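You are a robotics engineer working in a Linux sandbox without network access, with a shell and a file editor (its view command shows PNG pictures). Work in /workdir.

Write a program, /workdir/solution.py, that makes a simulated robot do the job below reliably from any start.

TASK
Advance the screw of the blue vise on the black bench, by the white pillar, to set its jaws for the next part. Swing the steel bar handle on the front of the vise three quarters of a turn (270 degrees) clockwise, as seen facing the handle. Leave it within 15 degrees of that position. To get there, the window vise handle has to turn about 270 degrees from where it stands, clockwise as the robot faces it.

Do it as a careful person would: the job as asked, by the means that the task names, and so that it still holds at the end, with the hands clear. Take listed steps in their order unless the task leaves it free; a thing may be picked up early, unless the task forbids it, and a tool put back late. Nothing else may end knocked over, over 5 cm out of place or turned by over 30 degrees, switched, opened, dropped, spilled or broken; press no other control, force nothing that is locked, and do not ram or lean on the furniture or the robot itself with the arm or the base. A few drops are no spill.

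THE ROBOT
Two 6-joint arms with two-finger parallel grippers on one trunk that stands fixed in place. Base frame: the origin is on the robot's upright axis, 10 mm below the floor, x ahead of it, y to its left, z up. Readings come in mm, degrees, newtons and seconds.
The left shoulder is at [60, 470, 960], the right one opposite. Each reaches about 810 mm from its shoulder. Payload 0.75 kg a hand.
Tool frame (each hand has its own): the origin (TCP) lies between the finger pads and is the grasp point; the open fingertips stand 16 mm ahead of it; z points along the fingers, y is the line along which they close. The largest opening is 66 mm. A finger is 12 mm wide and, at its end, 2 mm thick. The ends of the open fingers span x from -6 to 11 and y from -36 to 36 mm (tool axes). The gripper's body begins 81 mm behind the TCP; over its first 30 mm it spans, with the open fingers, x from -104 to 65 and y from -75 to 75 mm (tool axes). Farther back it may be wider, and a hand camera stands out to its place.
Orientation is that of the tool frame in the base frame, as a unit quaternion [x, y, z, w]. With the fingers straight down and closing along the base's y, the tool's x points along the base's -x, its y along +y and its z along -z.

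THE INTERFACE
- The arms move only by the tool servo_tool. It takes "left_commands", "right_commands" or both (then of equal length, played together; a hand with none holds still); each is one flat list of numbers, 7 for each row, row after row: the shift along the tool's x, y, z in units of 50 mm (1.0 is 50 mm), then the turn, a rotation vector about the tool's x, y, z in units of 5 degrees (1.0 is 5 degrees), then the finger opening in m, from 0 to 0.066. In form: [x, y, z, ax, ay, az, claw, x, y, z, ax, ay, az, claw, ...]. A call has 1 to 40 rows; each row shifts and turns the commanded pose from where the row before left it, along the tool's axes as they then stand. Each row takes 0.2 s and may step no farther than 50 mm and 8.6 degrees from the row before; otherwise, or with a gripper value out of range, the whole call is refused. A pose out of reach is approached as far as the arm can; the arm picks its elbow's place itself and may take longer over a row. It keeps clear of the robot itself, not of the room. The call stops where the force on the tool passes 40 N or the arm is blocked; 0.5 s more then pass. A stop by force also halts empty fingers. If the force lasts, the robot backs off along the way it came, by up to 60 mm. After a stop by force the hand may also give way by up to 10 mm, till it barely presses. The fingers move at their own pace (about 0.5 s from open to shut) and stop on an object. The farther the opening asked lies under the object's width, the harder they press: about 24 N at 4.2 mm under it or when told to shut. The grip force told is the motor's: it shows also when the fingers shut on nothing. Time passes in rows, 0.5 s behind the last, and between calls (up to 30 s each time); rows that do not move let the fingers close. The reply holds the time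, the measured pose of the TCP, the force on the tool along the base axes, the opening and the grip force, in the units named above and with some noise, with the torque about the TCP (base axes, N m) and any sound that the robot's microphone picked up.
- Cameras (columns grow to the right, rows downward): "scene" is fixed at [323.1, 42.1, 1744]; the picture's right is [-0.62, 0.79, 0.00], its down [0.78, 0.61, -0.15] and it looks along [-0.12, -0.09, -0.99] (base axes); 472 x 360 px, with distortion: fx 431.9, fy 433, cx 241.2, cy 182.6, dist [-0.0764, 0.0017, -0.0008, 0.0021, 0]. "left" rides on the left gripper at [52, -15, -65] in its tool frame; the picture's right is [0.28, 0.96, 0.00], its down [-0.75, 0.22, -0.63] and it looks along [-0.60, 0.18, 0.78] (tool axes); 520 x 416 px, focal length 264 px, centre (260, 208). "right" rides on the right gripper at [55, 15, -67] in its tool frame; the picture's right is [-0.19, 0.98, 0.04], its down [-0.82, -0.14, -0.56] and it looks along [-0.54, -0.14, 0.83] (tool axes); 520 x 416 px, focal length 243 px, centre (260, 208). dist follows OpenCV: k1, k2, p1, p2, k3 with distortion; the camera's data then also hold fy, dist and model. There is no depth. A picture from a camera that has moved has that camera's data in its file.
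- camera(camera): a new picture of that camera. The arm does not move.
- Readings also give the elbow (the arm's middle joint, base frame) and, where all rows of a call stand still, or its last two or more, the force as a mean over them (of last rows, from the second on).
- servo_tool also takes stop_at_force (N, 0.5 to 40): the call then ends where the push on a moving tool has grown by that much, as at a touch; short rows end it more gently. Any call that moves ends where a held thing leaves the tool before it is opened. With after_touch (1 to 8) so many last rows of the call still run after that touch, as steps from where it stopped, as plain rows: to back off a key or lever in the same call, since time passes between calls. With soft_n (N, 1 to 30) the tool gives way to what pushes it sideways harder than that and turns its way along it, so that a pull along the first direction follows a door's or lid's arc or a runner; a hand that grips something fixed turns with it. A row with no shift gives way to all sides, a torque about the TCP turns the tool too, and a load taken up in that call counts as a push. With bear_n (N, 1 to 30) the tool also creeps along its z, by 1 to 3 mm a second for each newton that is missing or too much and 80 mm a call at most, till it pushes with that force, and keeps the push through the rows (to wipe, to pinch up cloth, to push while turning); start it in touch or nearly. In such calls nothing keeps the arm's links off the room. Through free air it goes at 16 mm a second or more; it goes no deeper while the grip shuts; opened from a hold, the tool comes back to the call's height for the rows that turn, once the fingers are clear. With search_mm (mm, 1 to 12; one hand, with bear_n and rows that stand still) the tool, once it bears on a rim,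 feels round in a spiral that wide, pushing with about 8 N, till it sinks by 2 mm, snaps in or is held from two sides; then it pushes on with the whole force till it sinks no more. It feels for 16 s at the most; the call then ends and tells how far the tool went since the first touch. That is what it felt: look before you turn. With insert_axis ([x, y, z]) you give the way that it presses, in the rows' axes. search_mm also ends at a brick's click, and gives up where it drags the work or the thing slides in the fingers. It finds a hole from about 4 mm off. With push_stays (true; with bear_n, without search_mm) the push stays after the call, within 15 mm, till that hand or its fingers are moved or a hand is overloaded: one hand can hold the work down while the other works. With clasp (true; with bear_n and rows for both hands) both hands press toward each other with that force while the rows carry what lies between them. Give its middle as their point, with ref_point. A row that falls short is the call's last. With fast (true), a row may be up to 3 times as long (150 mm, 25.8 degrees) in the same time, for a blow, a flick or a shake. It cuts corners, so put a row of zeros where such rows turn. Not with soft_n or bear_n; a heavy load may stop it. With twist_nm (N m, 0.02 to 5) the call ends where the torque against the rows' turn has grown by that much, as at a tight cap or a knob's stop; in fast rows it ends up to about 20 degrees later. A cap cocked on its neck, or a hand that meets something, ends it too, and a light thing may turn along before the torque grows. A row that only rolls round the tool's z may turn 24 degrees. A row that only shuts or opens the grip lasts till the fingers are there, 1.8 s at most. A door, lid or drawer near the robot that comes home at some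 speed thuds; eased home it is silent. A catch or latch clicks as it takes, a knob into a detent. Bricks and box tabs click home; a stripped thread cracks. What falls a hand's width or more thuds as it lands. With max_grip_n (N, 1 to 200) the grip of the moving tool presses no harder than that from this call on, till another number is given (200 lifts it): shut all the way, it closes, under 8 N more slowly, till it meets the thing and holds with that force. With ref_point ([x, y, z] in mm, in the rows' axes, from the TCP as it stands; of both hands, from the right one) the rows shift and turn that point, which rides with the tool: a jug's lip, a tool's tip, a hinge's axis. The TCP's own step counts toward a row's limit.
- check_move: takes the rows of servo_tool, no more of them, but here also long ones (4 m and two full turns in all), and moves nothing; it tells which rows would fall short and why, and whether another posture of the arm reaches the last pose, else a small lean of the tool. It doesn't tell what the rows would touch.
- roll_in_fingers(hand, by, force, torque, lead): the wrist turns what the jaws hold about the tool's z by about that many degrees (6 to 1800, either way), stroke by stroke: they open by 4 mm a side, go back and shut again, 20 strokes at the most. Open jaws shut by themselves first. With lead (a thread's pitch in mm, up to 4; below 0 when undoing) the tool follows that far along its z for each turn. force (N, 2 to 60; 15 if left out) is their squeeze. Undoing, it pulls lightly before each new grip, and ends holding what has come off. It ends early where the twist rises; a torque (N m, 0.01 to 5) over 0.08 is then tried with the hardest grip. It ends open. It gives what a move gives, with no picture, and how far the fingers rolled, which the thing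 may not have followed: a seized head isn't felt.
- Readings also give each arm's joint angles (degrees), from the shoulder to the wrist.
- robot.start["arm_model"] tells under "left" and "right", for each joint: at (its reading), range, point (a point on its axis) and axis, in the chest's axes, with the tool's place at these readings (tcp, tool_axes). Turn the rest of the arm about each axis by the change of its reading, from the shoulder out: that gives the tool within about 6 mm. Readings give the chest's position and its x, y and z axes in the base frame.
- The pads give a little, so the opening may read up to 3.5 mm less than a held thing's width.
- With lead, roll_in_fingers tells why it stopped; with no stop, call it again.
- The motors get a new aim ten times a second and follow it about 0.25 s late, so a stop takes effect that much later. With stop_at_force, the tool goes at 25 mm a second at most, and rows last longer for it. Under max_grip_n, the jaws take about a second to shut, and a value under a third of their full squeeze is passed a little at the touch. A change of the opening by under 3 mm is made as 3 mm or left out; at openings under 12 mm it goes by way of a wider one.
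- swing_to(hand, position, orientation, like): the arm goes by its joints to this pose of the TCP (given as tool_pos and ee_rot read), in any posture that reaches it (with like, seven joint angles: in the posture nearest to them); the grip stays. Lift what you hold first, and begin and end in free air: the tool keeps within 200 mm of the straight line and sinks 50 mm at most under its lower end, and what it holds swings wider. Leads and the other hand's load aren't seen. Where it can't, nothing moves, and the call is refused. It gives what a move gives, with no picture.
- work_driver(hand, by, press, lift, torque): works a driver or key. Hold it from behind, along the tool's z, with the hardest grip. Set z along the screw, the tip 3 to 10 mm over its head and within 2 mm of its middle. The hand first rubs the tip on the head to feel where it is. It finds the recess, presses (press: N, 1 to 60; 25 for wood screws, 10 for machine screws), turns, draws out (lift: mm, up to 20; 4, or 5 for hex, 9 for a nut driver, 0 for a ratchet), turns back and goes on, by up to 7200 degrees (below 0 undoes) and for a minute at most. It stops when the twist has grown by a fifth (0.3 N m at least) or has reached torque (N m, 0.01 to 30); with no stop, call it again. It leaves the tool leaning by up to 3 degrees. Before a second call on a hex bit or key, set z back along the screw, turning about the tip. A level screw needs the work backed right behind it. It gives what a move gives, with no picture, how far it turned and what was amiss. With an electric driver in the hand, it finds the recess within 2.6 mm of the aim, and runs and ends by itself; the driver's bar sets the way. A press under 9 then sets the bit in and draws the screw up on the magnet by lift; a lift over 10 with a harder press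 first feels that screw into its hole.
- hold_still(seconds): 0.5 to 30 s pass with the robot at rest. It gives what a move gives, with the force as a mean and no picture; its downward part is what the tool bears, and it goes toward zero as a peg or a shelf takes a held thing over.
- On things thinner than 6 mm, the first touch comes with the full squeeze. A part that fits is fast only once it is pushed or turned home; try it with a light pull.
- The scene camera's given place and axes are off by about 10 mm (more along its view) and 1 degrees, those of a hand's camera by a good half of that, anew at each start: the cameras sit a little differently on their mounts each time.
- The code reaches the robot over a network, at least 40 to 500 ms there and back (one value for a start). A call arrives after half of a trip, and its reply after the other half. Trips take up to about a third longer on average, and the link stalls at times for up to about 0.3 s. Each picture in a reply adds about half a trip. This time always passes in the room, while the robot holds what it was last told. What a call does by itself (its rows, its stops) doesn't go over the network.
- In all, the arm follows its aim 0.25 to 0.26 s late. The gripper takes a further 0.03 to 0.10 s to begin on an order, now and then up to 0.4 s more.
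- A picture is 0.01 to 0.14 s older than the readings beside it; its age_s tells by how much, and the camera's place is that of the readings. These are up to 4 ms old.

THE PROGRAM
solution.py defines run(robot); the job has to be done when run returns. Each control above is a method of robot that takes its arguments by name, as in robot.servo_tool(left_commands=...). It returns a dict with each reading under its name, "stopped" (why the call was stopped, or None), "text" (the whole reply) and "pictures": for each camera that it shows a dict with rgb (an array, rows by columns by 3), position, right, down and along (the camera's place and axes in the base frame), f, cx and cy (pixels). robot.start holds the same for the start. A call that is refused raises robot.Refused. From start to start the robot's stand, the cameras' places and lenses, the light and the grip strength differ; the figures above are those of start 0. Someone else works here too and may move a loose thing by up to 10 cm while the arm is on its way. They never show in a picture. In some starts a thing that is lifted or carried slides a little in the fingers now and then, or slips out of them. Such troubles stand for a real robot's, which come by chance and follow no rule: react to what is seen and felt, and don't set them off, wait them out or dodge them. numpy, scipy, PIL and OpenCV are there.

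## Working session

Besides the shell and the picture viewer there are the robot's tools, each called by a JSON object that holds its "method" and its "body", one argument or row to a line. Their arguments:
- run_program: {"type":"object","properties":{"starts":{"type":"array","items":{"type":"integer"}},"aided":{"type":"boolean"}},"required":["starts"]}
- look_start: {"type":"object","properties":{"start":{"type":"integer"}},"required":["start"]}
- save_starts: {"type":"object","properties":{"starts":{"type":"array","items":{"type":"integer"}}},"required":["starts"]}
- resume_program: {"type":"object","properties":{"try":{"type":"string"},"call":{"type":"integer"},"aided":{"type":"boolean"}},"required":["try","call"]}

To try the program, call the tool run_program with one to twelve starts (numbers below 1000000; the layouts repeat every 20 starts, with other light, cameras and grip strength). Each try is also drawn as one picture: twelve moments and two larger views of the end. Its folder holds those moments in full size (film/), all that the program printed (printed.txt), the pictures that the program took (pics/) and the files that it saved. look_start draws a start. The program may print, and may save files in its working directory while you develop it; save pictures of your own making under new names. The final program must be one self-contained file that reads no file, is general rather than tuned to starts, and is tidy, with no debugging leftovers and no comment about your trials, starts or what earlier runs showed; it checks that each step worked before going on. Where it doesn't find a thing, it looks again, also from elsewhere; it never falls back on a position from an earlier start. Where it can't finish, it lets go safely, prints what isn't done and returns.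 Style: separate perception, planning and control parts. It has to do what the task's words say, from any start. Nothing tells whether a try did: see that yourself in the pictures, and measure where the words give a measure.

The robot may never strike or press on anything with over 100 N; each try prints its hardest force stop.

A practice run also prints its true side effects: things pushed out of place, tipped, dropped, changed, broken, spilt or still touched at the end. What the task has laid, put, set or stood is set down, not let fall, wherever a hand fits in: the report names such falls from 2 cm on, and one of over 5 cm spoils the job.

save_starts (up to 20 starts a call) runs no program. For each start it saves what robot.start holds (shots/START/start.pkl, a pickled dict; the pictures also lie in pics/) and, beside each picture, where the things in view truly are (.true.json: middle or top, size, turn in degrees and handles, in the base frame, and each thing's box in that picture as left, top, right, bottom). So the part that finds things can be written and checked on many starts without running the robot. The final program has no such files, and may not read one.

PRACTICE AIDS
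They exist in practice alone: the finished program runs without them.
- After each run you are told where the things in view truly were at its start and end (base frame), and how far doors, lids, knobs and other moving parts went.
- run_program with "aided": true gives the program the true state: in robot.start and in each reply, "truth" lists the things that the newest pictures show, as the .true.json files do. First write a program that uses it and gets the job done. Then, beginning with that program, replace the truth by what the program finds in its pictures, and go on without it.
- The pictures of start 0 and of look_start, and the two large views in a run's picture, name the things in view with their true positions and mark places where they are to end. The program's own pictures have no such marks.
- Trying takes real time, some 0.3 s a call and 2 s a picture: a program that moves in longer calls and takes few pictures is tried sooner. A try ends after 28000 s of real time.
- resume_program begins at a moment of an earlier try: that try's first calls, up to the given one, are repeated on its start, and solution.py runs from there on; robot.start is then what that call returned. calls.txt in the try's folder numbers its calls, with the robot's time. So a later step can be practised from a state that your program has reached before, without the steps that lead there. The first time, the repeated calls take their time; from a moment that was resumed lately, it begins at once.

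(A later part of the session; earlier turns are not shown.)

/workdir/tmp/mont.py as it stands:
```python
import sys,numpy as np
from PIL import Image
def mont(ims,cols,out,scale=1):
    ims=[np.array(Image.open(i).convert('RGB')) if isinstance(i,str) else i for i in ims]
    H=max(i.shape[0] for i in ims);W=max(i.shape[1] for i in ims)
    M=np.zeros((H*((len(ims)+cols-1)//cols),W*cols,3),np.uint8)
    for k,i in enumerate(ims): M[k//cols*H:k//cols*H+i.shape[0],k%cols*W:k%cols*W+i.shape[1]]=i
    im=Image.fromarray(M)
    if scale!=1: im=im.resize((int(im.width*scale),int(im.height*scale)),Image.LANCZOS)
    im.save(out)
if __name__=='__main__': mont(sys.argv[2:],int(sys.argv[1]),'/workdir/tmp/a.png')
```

```bash
cd /workdir; cat > tmp/kin.py <<'E'
import pickle,numpy as np,itertools
from scipy.spatial.transform import Rotation as Rot
m=pickle.load(open('/workdir/shots/0/start.pkl','rb'))['arm_model']['left']
idx=[0,1,3,4,5,6]
P=np.array(m['point'])[idx];A=np.array(m['axis'])[idx];q0=np.array(m['at'])[idx];A/=np.linalg.norm(A,axis=1)[:,None]
def fk(q):
    R=np.eye(3);t=np.zeros(3);ax=[];pt=[]
    for i in range(6):
        ax.append(R@A[i]);pt.append(R@P[i]+t+[0,0,960])
        r=Rot.from_rotvec(A[i]*(q[i]-q0[i]),degrees=True).as_matrix()
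        t=t+R@(P[i]-r@P[i]);R=R@r
    return R@m['tcp']+t+[0,0,960],R@np.array(m['tool_axes']).T,np.array(ax),np.array(pt)
def ik(p,Q,q):
    q=np.array(q,float)
    for _ in range(60):
        x,R,ax,pt=fk(q);e=np.r_[p-x,200*Rot.from_matrix(Q.as_matrix()@R.T).as_rotvec()]
        if np.linalg.norm(e)<.3:break
        J=np.r_[np.cross(ax,x-pt).T,200*ax.T];d=np.degrees(np.linalg.solve(J.T@J+25*np.eye(6),J.T@e));q+=d*min(1,15/abs(d).max())
    return q
def att(yaw,tilt,roll=0):
    return Rot.from_euler('z',yaw,degrees=True)*Rot.from_euler('x',roll,degrees=True)*Rot.from_euler('y',180-tilt,degrees=True)
if __name__=='__main__':
  np.set_printoptions(precision=0,suppress=True)
  for tilt in (45,55,65):
    for roll in (-45,-30,-20,0,30,40,50):
        Qs=[]
        for x,y,yaw,th,back in itertools.product((355,475),(60,180),(-7,7),(0,90,180,270),(0,70)):
            V=Rot.from_euler('z',yaw,degrees=True);Q=att(yaw,tilt,roll)
            p=np.array([x,y,965])+V.apply([-42,-53*np.cos(np.radians(th)),-53*np.sin(np.radians(th))])-Q.apply([0,0,back])
            Qs.append(ik(p,Q,[60,15,105,-55,60,85]))
        Qs=np.array(Qs);print(tilt,roll,Qs.min(0),Qs.max(0))
E
python3 tmp/kin.py; python3 - <<'E'
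import pickle,sys
sys.path.insert(0,'/workdir/tmp')
from mont import mont
ims=[]
for s in (7,4,9):
    S=pickle.load(open(f'/workdir/runs/004_start{s}/shots.pkl','rb'))
    ims+=[S[i]['reply']['pictures']['left']['rgb'] for i in (2,3,4)]
mont(ims,3,'/workdir/tmp/a.png')
E
```

```text
45 -45 [  20.  -43.   92. -198.  -19.  -29.] [ 81.  25. 158.  80.  48. 248.]
45 -30 [  30.  -39.   83. -149.   -3.   21.] [ 82.  28. 149.  16.  59. 192.]
45 -20 [ 34. -34.  75. -88.  11.  55.] [ 82.  32. 143. -23.  68. 142.]
45 0 [ 42. -23.  55. -66.  31.  65.] [ 82.  42. 135. -41.  86. 114.]
45 30 [ 51.  -4.  15. -64.  57.  46.] [ 85.  65. 125. -47. 118.  90.]
45 40 [ 53.   3.  15. -66.  64.  37.] [ 86.  67. 122. -47. 123.  83.]
45 50 [ 55.   9.  15. -69.  71.  28.] [ 86.  70. 120. -49. 128.  77.]
55 -45 [  29.  -40.   91. -195.    8.  146.] [ 87.  29. 161. -76.  60. 243.]
55 -30 [  35.  -36.   83. -147.   10.  108.] [ 87.  31. 154. -63.  67. 189.]
55 -20 [  38.  -32.   77. -120.   16.   97.] [ 86.  33. 149. -59.  73. 161.]
55 0 [ 44. -22.  62. -91.  30.  84.] [ 86.  41. 140. -55.  86. 128.]
55 30 [ 52.  -5.  15. -79.  53.  50.] [ 88.  64. 131. -54. 109.  98.]
55 40 [ 54.   1.  15. -79.  60.  42.] [ 88.  68. 129. -55. 117.  91.]
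55 50 [ 55.   6.  15. -81.  66.  29.] [ 89.  70. 127. -55. 120.  84.]
65 -45 [  36.  -29.   88. -162.   27.  161.] [ 92.  33. 162. -80.  72. 216.]
65 -30 [  39.  -27.   82. -143.   28.  138.] [ 91.  35. 157. -73.  75. 189.]
65 -20 [  42.  -25.   77. -128.   30.  124.] [ 90.  37. 153. -69.  79. 172.]
65 0 [  46.  -17.   67. -109.   37.  100.] [ 89.  42. 145. -64.  88. 142.]
65 30 [ 52.  -5.  44. -96.  53.  65.] [ 90.  53. 137. -62. 102. 110.]
65 40 [ 54.  -0.  32. -95.  58.  52.] [ 91.  59. 136. -62. 107. 101.]
65 50 [ 55.   4.  15. -95.  63.  35.] [ 91.  70. 134. -62. 111.  93.]
```

View /workdir/tmp/a.png

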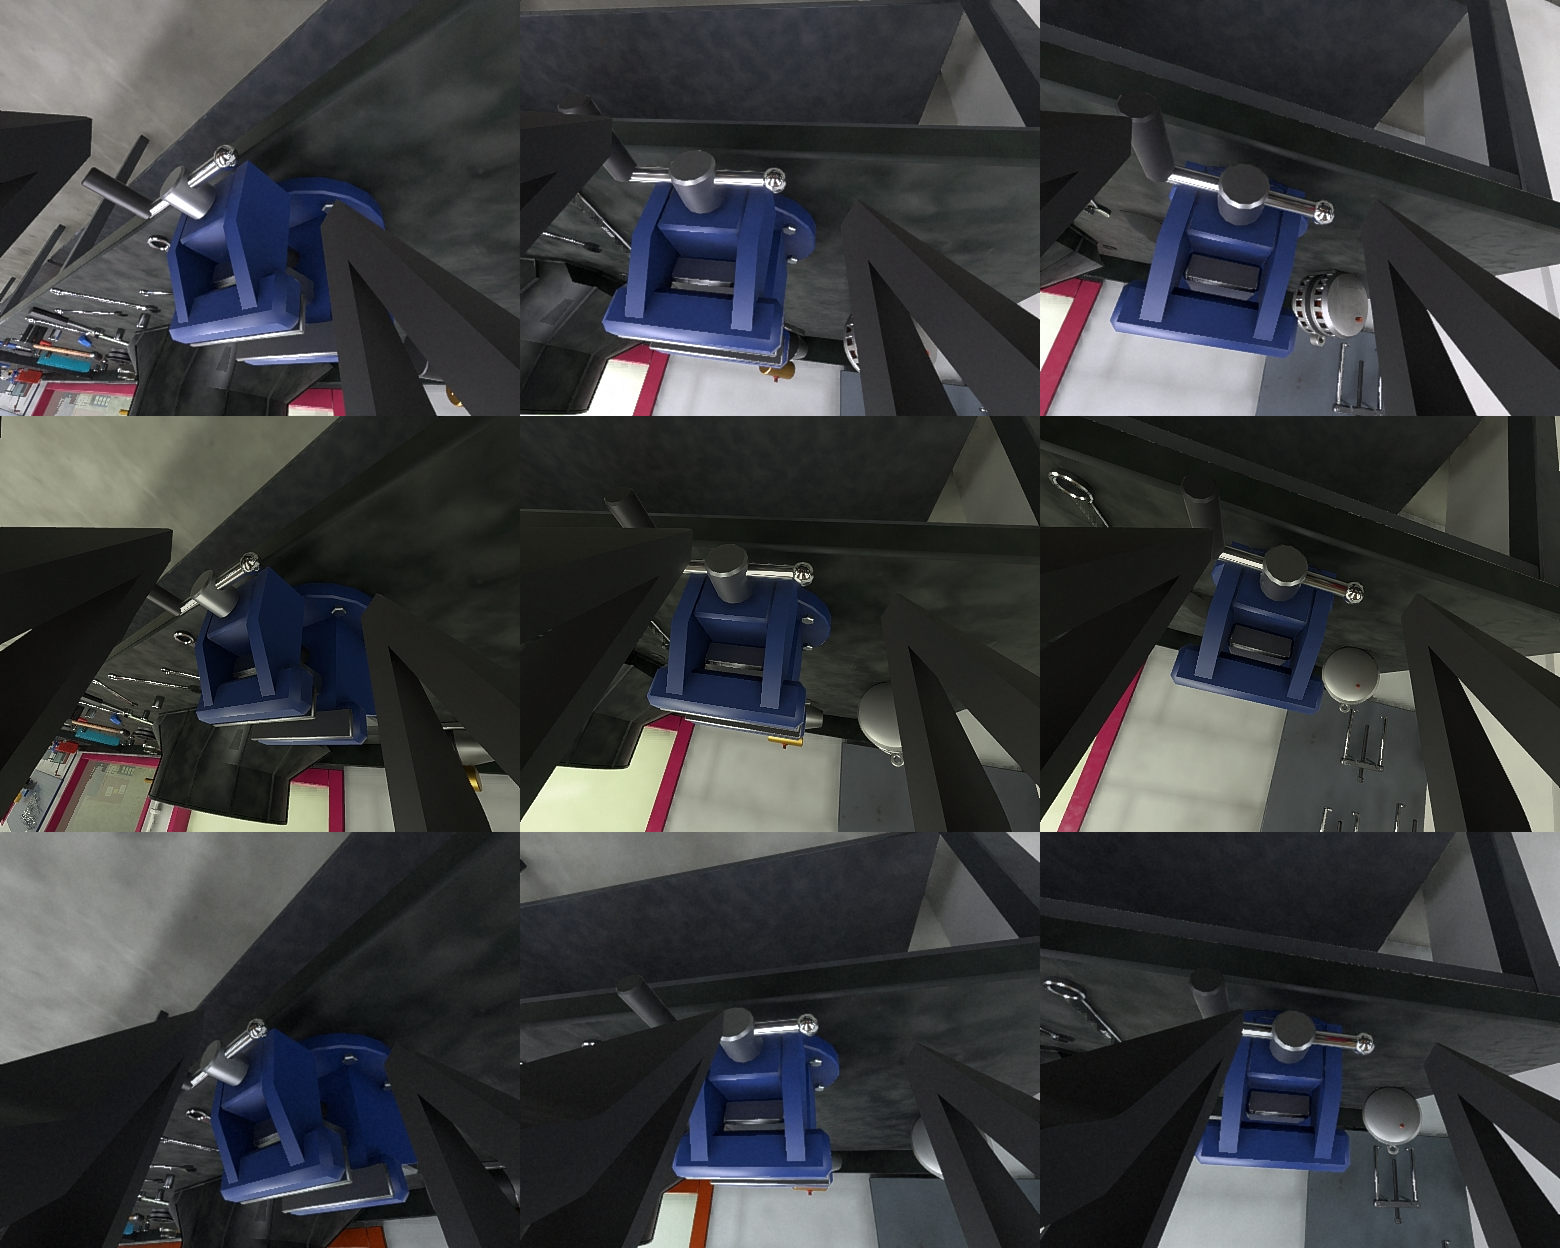

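```bash
cd /workdir; python3 - <<'E'
import pickle,sys,cv2,numpy as np
sys.path.insert(0,'/workdir/tmp')
from mont import mont
S=pickle.load(open(f'/workdir/runs/004_start7/shots.pkl','rb'))
ims=[]
for i,(x0,y0) in ((2,(80,110)),(3,(30,80)),(4,(50,80)),(0,(50,110))):
    im=S[i]['reply']['pictures']['left']['rgb'][y0:y0+300,x0:x0+300]
    im=(255*(im/255.)**0.6).astype(np.uint8)
    ims.append(cv2.resize(im,None,fx=3,fy=3,interpolation=cv2.INTER_CUBIC))
mont(ims,2,'/workdir/tmp/a.png')
E
```

```text
(no output)
```

View /workdir/tmp/a.png

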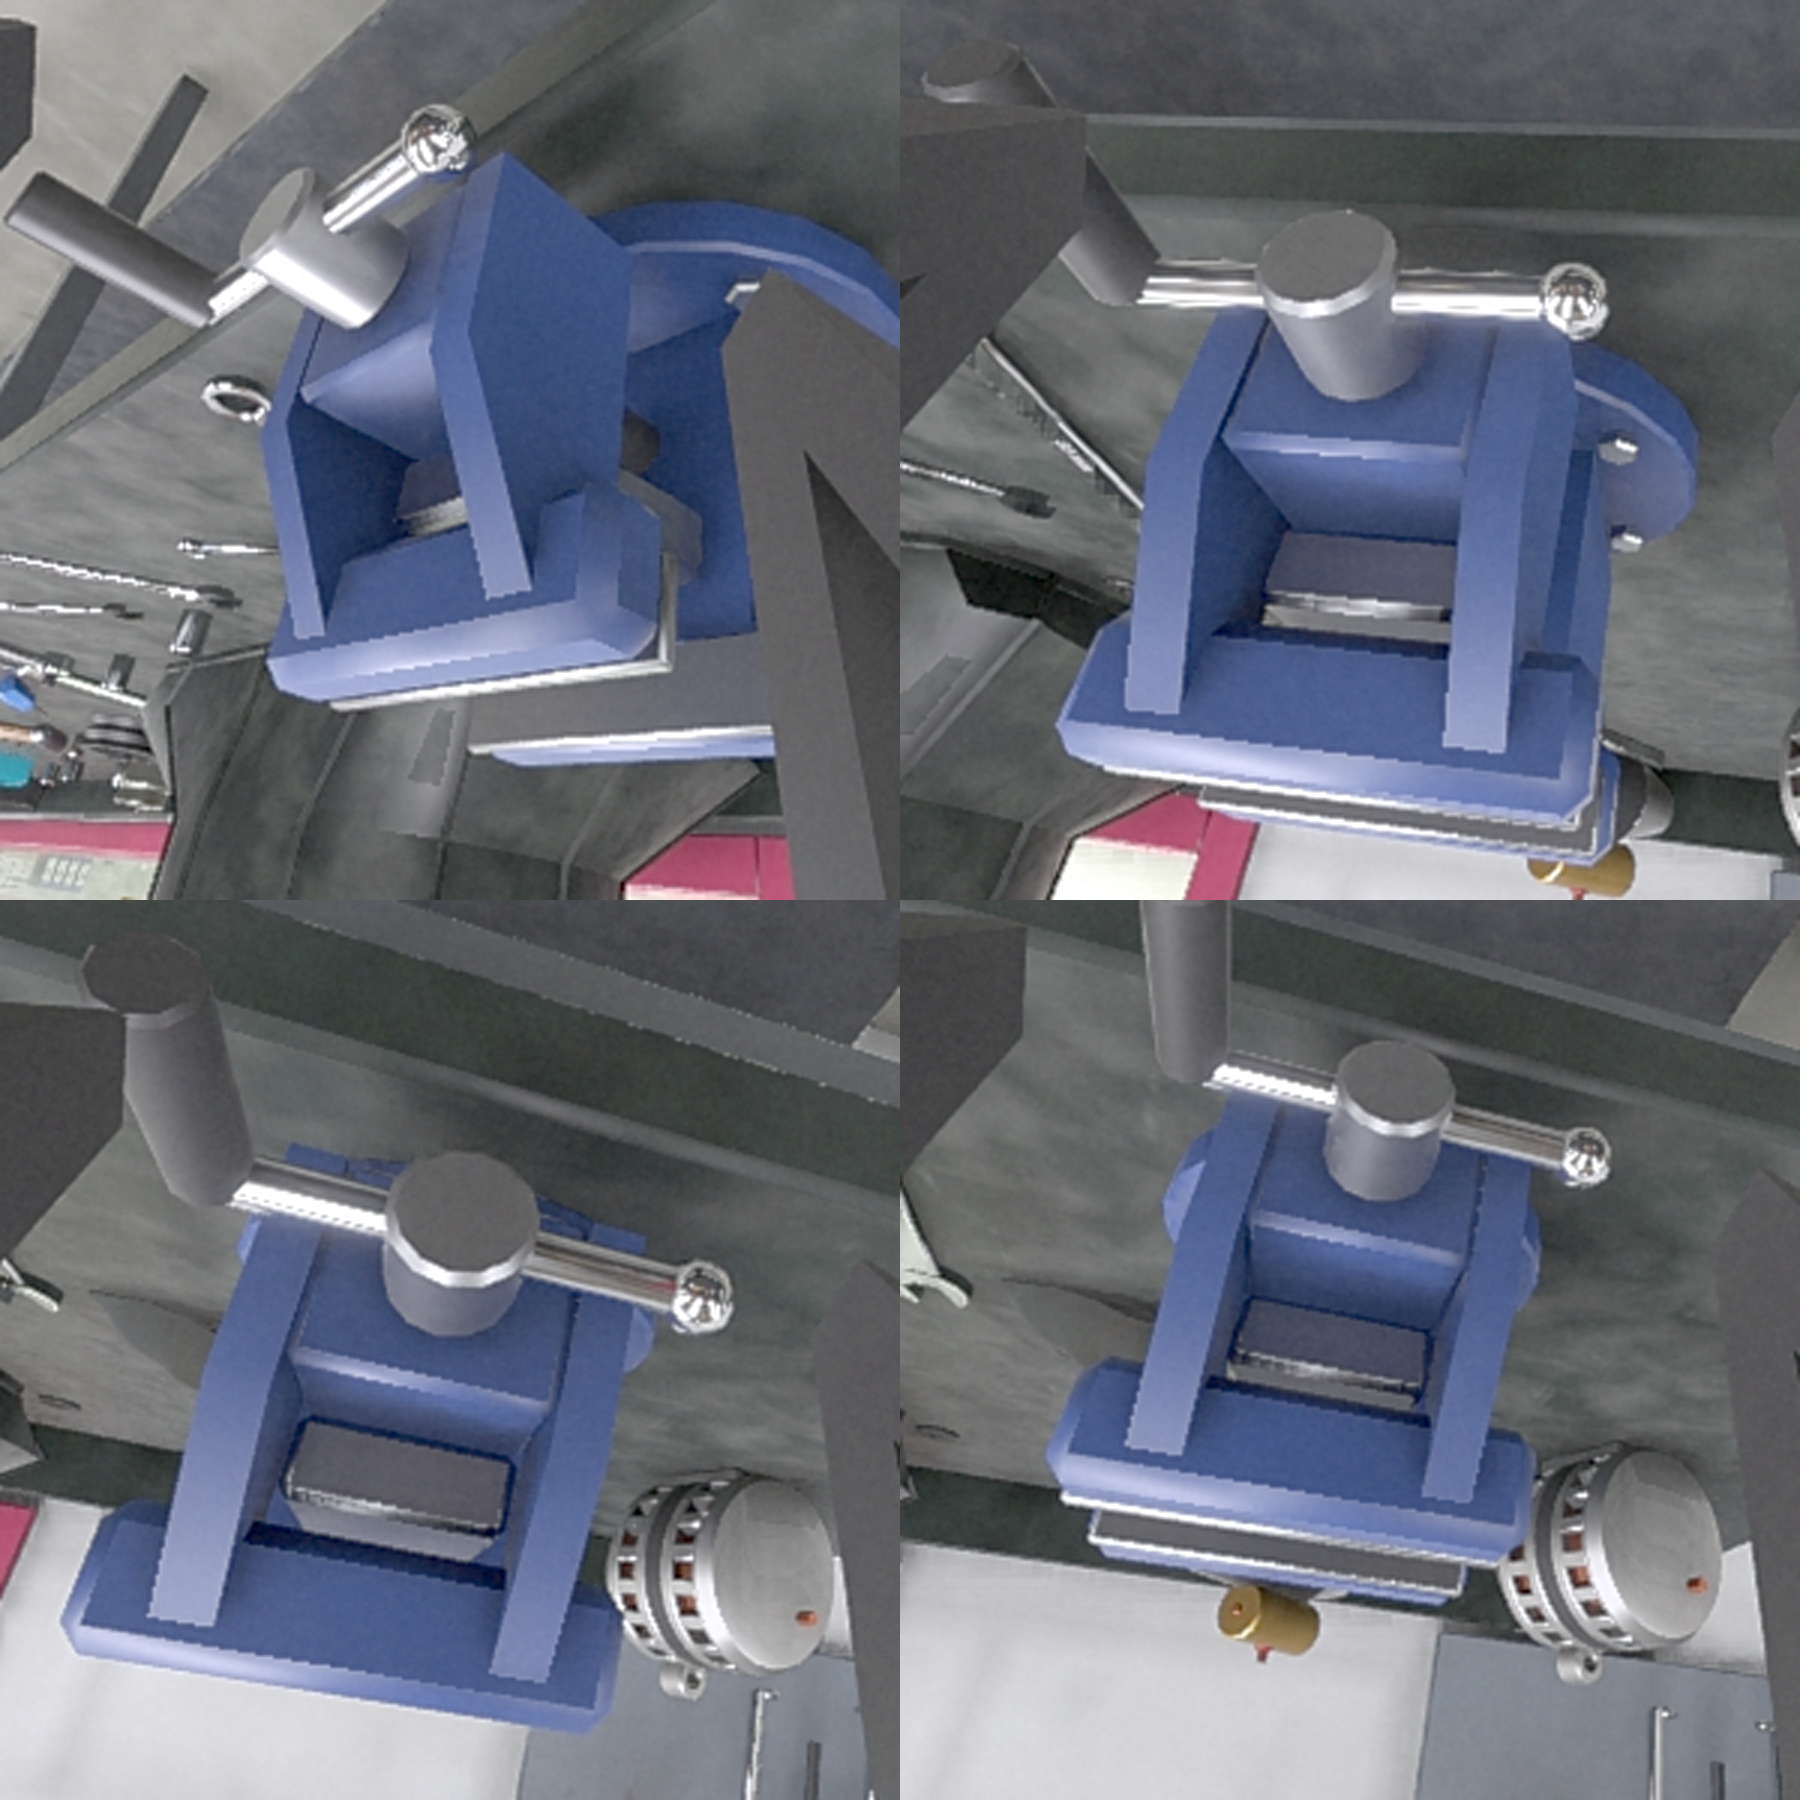

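```bash
cd /workdir; cat > tmp/ba.py <<'E'
import pickle,numpy as np,json
from scipy.optimize import least_squares
from scipy.spatial.transform import Rotation as Rot
np.set_printoptions(precision=1,suppress=True)
rs=[]
for s in range(20):
    t=[t for t in json.load(open(f'shots/{s}/pics/000_scene.true.json'))['things'] if 'handle' in t['name']]
    if t:
        t=t[0];rs.append(Rot.from_euler('z',np.arcsin(t['axis'][1])).inv().apply(np.array(t['handles'][0])-t['pivot']))
print(np.mean(rs,0),np.std(rs,0));RAD=-np.mean(rs,0)[1]
S=pickle.load(open('runs/004_start7/shots.pkl','rb'))
P0=dict(yo=48,yi=32,xb=22,zb=-35,xk=25,zk=30,xt=58,zt=75,xr=85,xf=22,zf=20,yf=30,yj=64,zj0=55,zj1=80,xh=-14,yb=55,xg=-65,c=8,xj1=80)
def pts(d):
    g=type('o',(),d);o={'ball':(0,g.yb,0),'hub':(g.xh,0,0),'grip':(g.xg,-RAD,0)}
    for n,s in (('+',1),('-',-1)):
        for m,y in (('o',g.yo),('i',g.yi)):
            o[n+'b'+m]=(g.xb,s*y,g.zb);o[n+'k'+m]=(g.xk,s*y,g.zk);o[n+'t'+m]=(g.xt,s*y,g.zt)
        o[n+'r']=(g.xr,s*g.yo,g.zb);o[n+'jt']=(g.xt,s*g.yj,g.zj1);o[n+'jb']=(g.xt,s*g.yj,g.zj0);o[n+'f']=(g.xf,s*g.yf,g.zf)
    o['jtf']=(g.xt+g.c,g.yj,g.zj1+g.c);o['jsf']=(g.xt+g.c,g.yj+g.c,g.zj1);o['jsr']=(g.xj1,g.yj+g.c,g.zj1);o['jsb']=(g.xj1,g.yj+g.c,g.zj0)
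    return o
V=[(2,(0,0),(80,110),{'ball':(438,142),'hub':(277,215),'grip':(25,197),'+bo':(505,153),'+bi':(470,172),'+ko':(468,335),'+ki':(433,348),'+to':(530,590),'+ti':(487,597),'-ko':(264,432),'-ki':(287,424),'-to':(295,637),'-ti':(324,635),'+r':(632,250),'+jt':(577,615),'+jb':(580,495),'-jt':(272,660),'jtf':(612,660),'jsf':(618,597),'jsr':(657,622),'jsb':(660,520),'-f':(303,388)}),
(3,(900,0),(30,80),{'ball':(1575,300),'hub':(1326,260),'grip':(972,66),'+ko':(1527,470),'+ki':(1467,468),'+to':(1505,752),'+ti':(1444,745),'-ko':(1150,457),'-ki':(1202,458),'-to':(1126,708),'-ti':(1180,713),'+jt':(1563,780),'+jb':(1568,672),'-jt':(1072,720),'-jb':(1105,630),'-f':(1224,433),'+f':(1464,445)}),
(4,(0,900),(50,80),{'ball':(700,1297),'hub':(462,1215),'grip':(140,975),'-bo':(290,1143),'+bo':(645,1237),'-to':(149,1614),'-ti':(213,1626),'+to':(545,1682),'+ti':(489,1672),'-jt':(82,1622),'-jb':(122,1520),'+jt':(592,1705),'-f':(297,1347),'+f':(548,1400)}),
(0,(900,900),(50,110),{'ball':(1585,1157),'hub':(1395,1083),'-to':(1126,1445),'-ti':(1181,1455),'+to':(1471,1502),'+ti':(1423,1493),'-jt':(1062,1450),'-jb':(1100,1370),'+jt':(1513,1522),'+jb':(1517,1440),'-f':(1255,1210),'+f':(1462,1252)})]
t=S[0]['truth'];Rv=Rot.from_euler('z',np.arcsin(t['axis'][1]))
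def res(x):
    o=pts(dict(zip(P0,x)));r=[]
    for k,(i,off,crop,obs) in enumerate(V):
        c=S[i]['reply']['pictures']['left'];e=x[len(P0)+6*k:][:6]
        M=np.array([c['right'],c['down'],c['along']])
        for n,uv in obs.items():
            q=M@Rot.from_rotvec(e[3:],degrees=True).apply(Rv.apply(o[n])+t['pivot']-c['position']-e[:3])
            r+=list(q[:2]/q[2]*c['f']+[c['cx'],c['cy']]-((np.array(uv)-off)/3+crop))
        r+=list(e[:3]/30)+list(e[3:]/10)
    return np.array(r)
f=least_squares(res,np.r_[list(P0.values()),np.zeros(24)],loss='soft_l1')
print({k:round(float(v),1) for k,v in zip(P0,f.x)});print(f.x[len(P0):].reshape(-1,6),np.std(f.fun),abs(f.fun).max())
E
python3 tmp/ba.py
python3 - <<'E'
import pickle,sys,cv2,numpy as np,json
from scipy.spatial.transform import Rotation as Rot
sys.path.insert(0,'/workdir/tmp')
from mont import mont
ims=[]
for s,z in ((3,-55),(3,70),(9,-55),(5,70)):
    c=pickle.load(open(f'/workdir/shots/{s}/start.pkl','rb'))['pictures']['scene']
    t=[t for t in json.load(open(f'/workdir/shots/{s}/pics/000_scene.true.json'))['things'] if 'handle' in t['name']][0]
    X,Y=np.meshgrid(np.arange(-100,400,.625),np.arange(125,-125,-.625))
    P=Rot.from_euler('z',np.arcsin(t['axis'][1])).apply(np.c_[X.ravel(),Y.ravel(),0*X.ravel()+z])+t['pivot']
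    q=(P-c['position'])@np.array([c['right'],c['down'],c['along']]).T
    uv=cv2.projectPoints(q,np.zeros(3),np.zeros(3),np.array([[c['f'],0,c['cx']],[0,c['fy'],c['cy']],[0,0,1]]),c['dist'])[0].reshape(*X.shape,2).astype(np.float32)
    im=cv2.remap((255*(c['rgb']/255.)**.6).astype(np.uint8),uv,None,cv2.INTER_CUBIC)
    im[::80,::4]=255;im[::4,::80]=255;im[200,::2]=255;im[::2,160]=255
    ims.append(im)
mont(ims,2,'/workdir/tmp/a.png')
E
```

```text
[-35.  -52.1   0. ] [0.4 0.5 0. ]
{'yo': 46.3, 'yi': 32.5, 'xb': 25.4, 'zb': -24.6, 'xk': 25.2, 'zk': 34.1, 'xt': 54.9, 'zt': 85.9, 'xr': 78.3, 'xf': 25.5, 'zf': 25.4, 'yf': 29.6, 'yj': 59.0, 'zj0': 67.3, 'zj1': 89.9, 'xh': -10.2, 'yb': 56.2, 'xg': -59.8, 'c': 8.1, 'xj1': 71.9}
[[13.7 -3.4 -8.3  0.8  1.   4.1]
 [15.1  6.7 -2.8 -1.5 -1.3  3.5]
 [12.8 13.2 -3.7 -2.2 -1.3  2.7]
 [11.6  7.8 -4.9 -2.2 -1.6  2.5]] 1.0268969189526607 5.528446365596892
```

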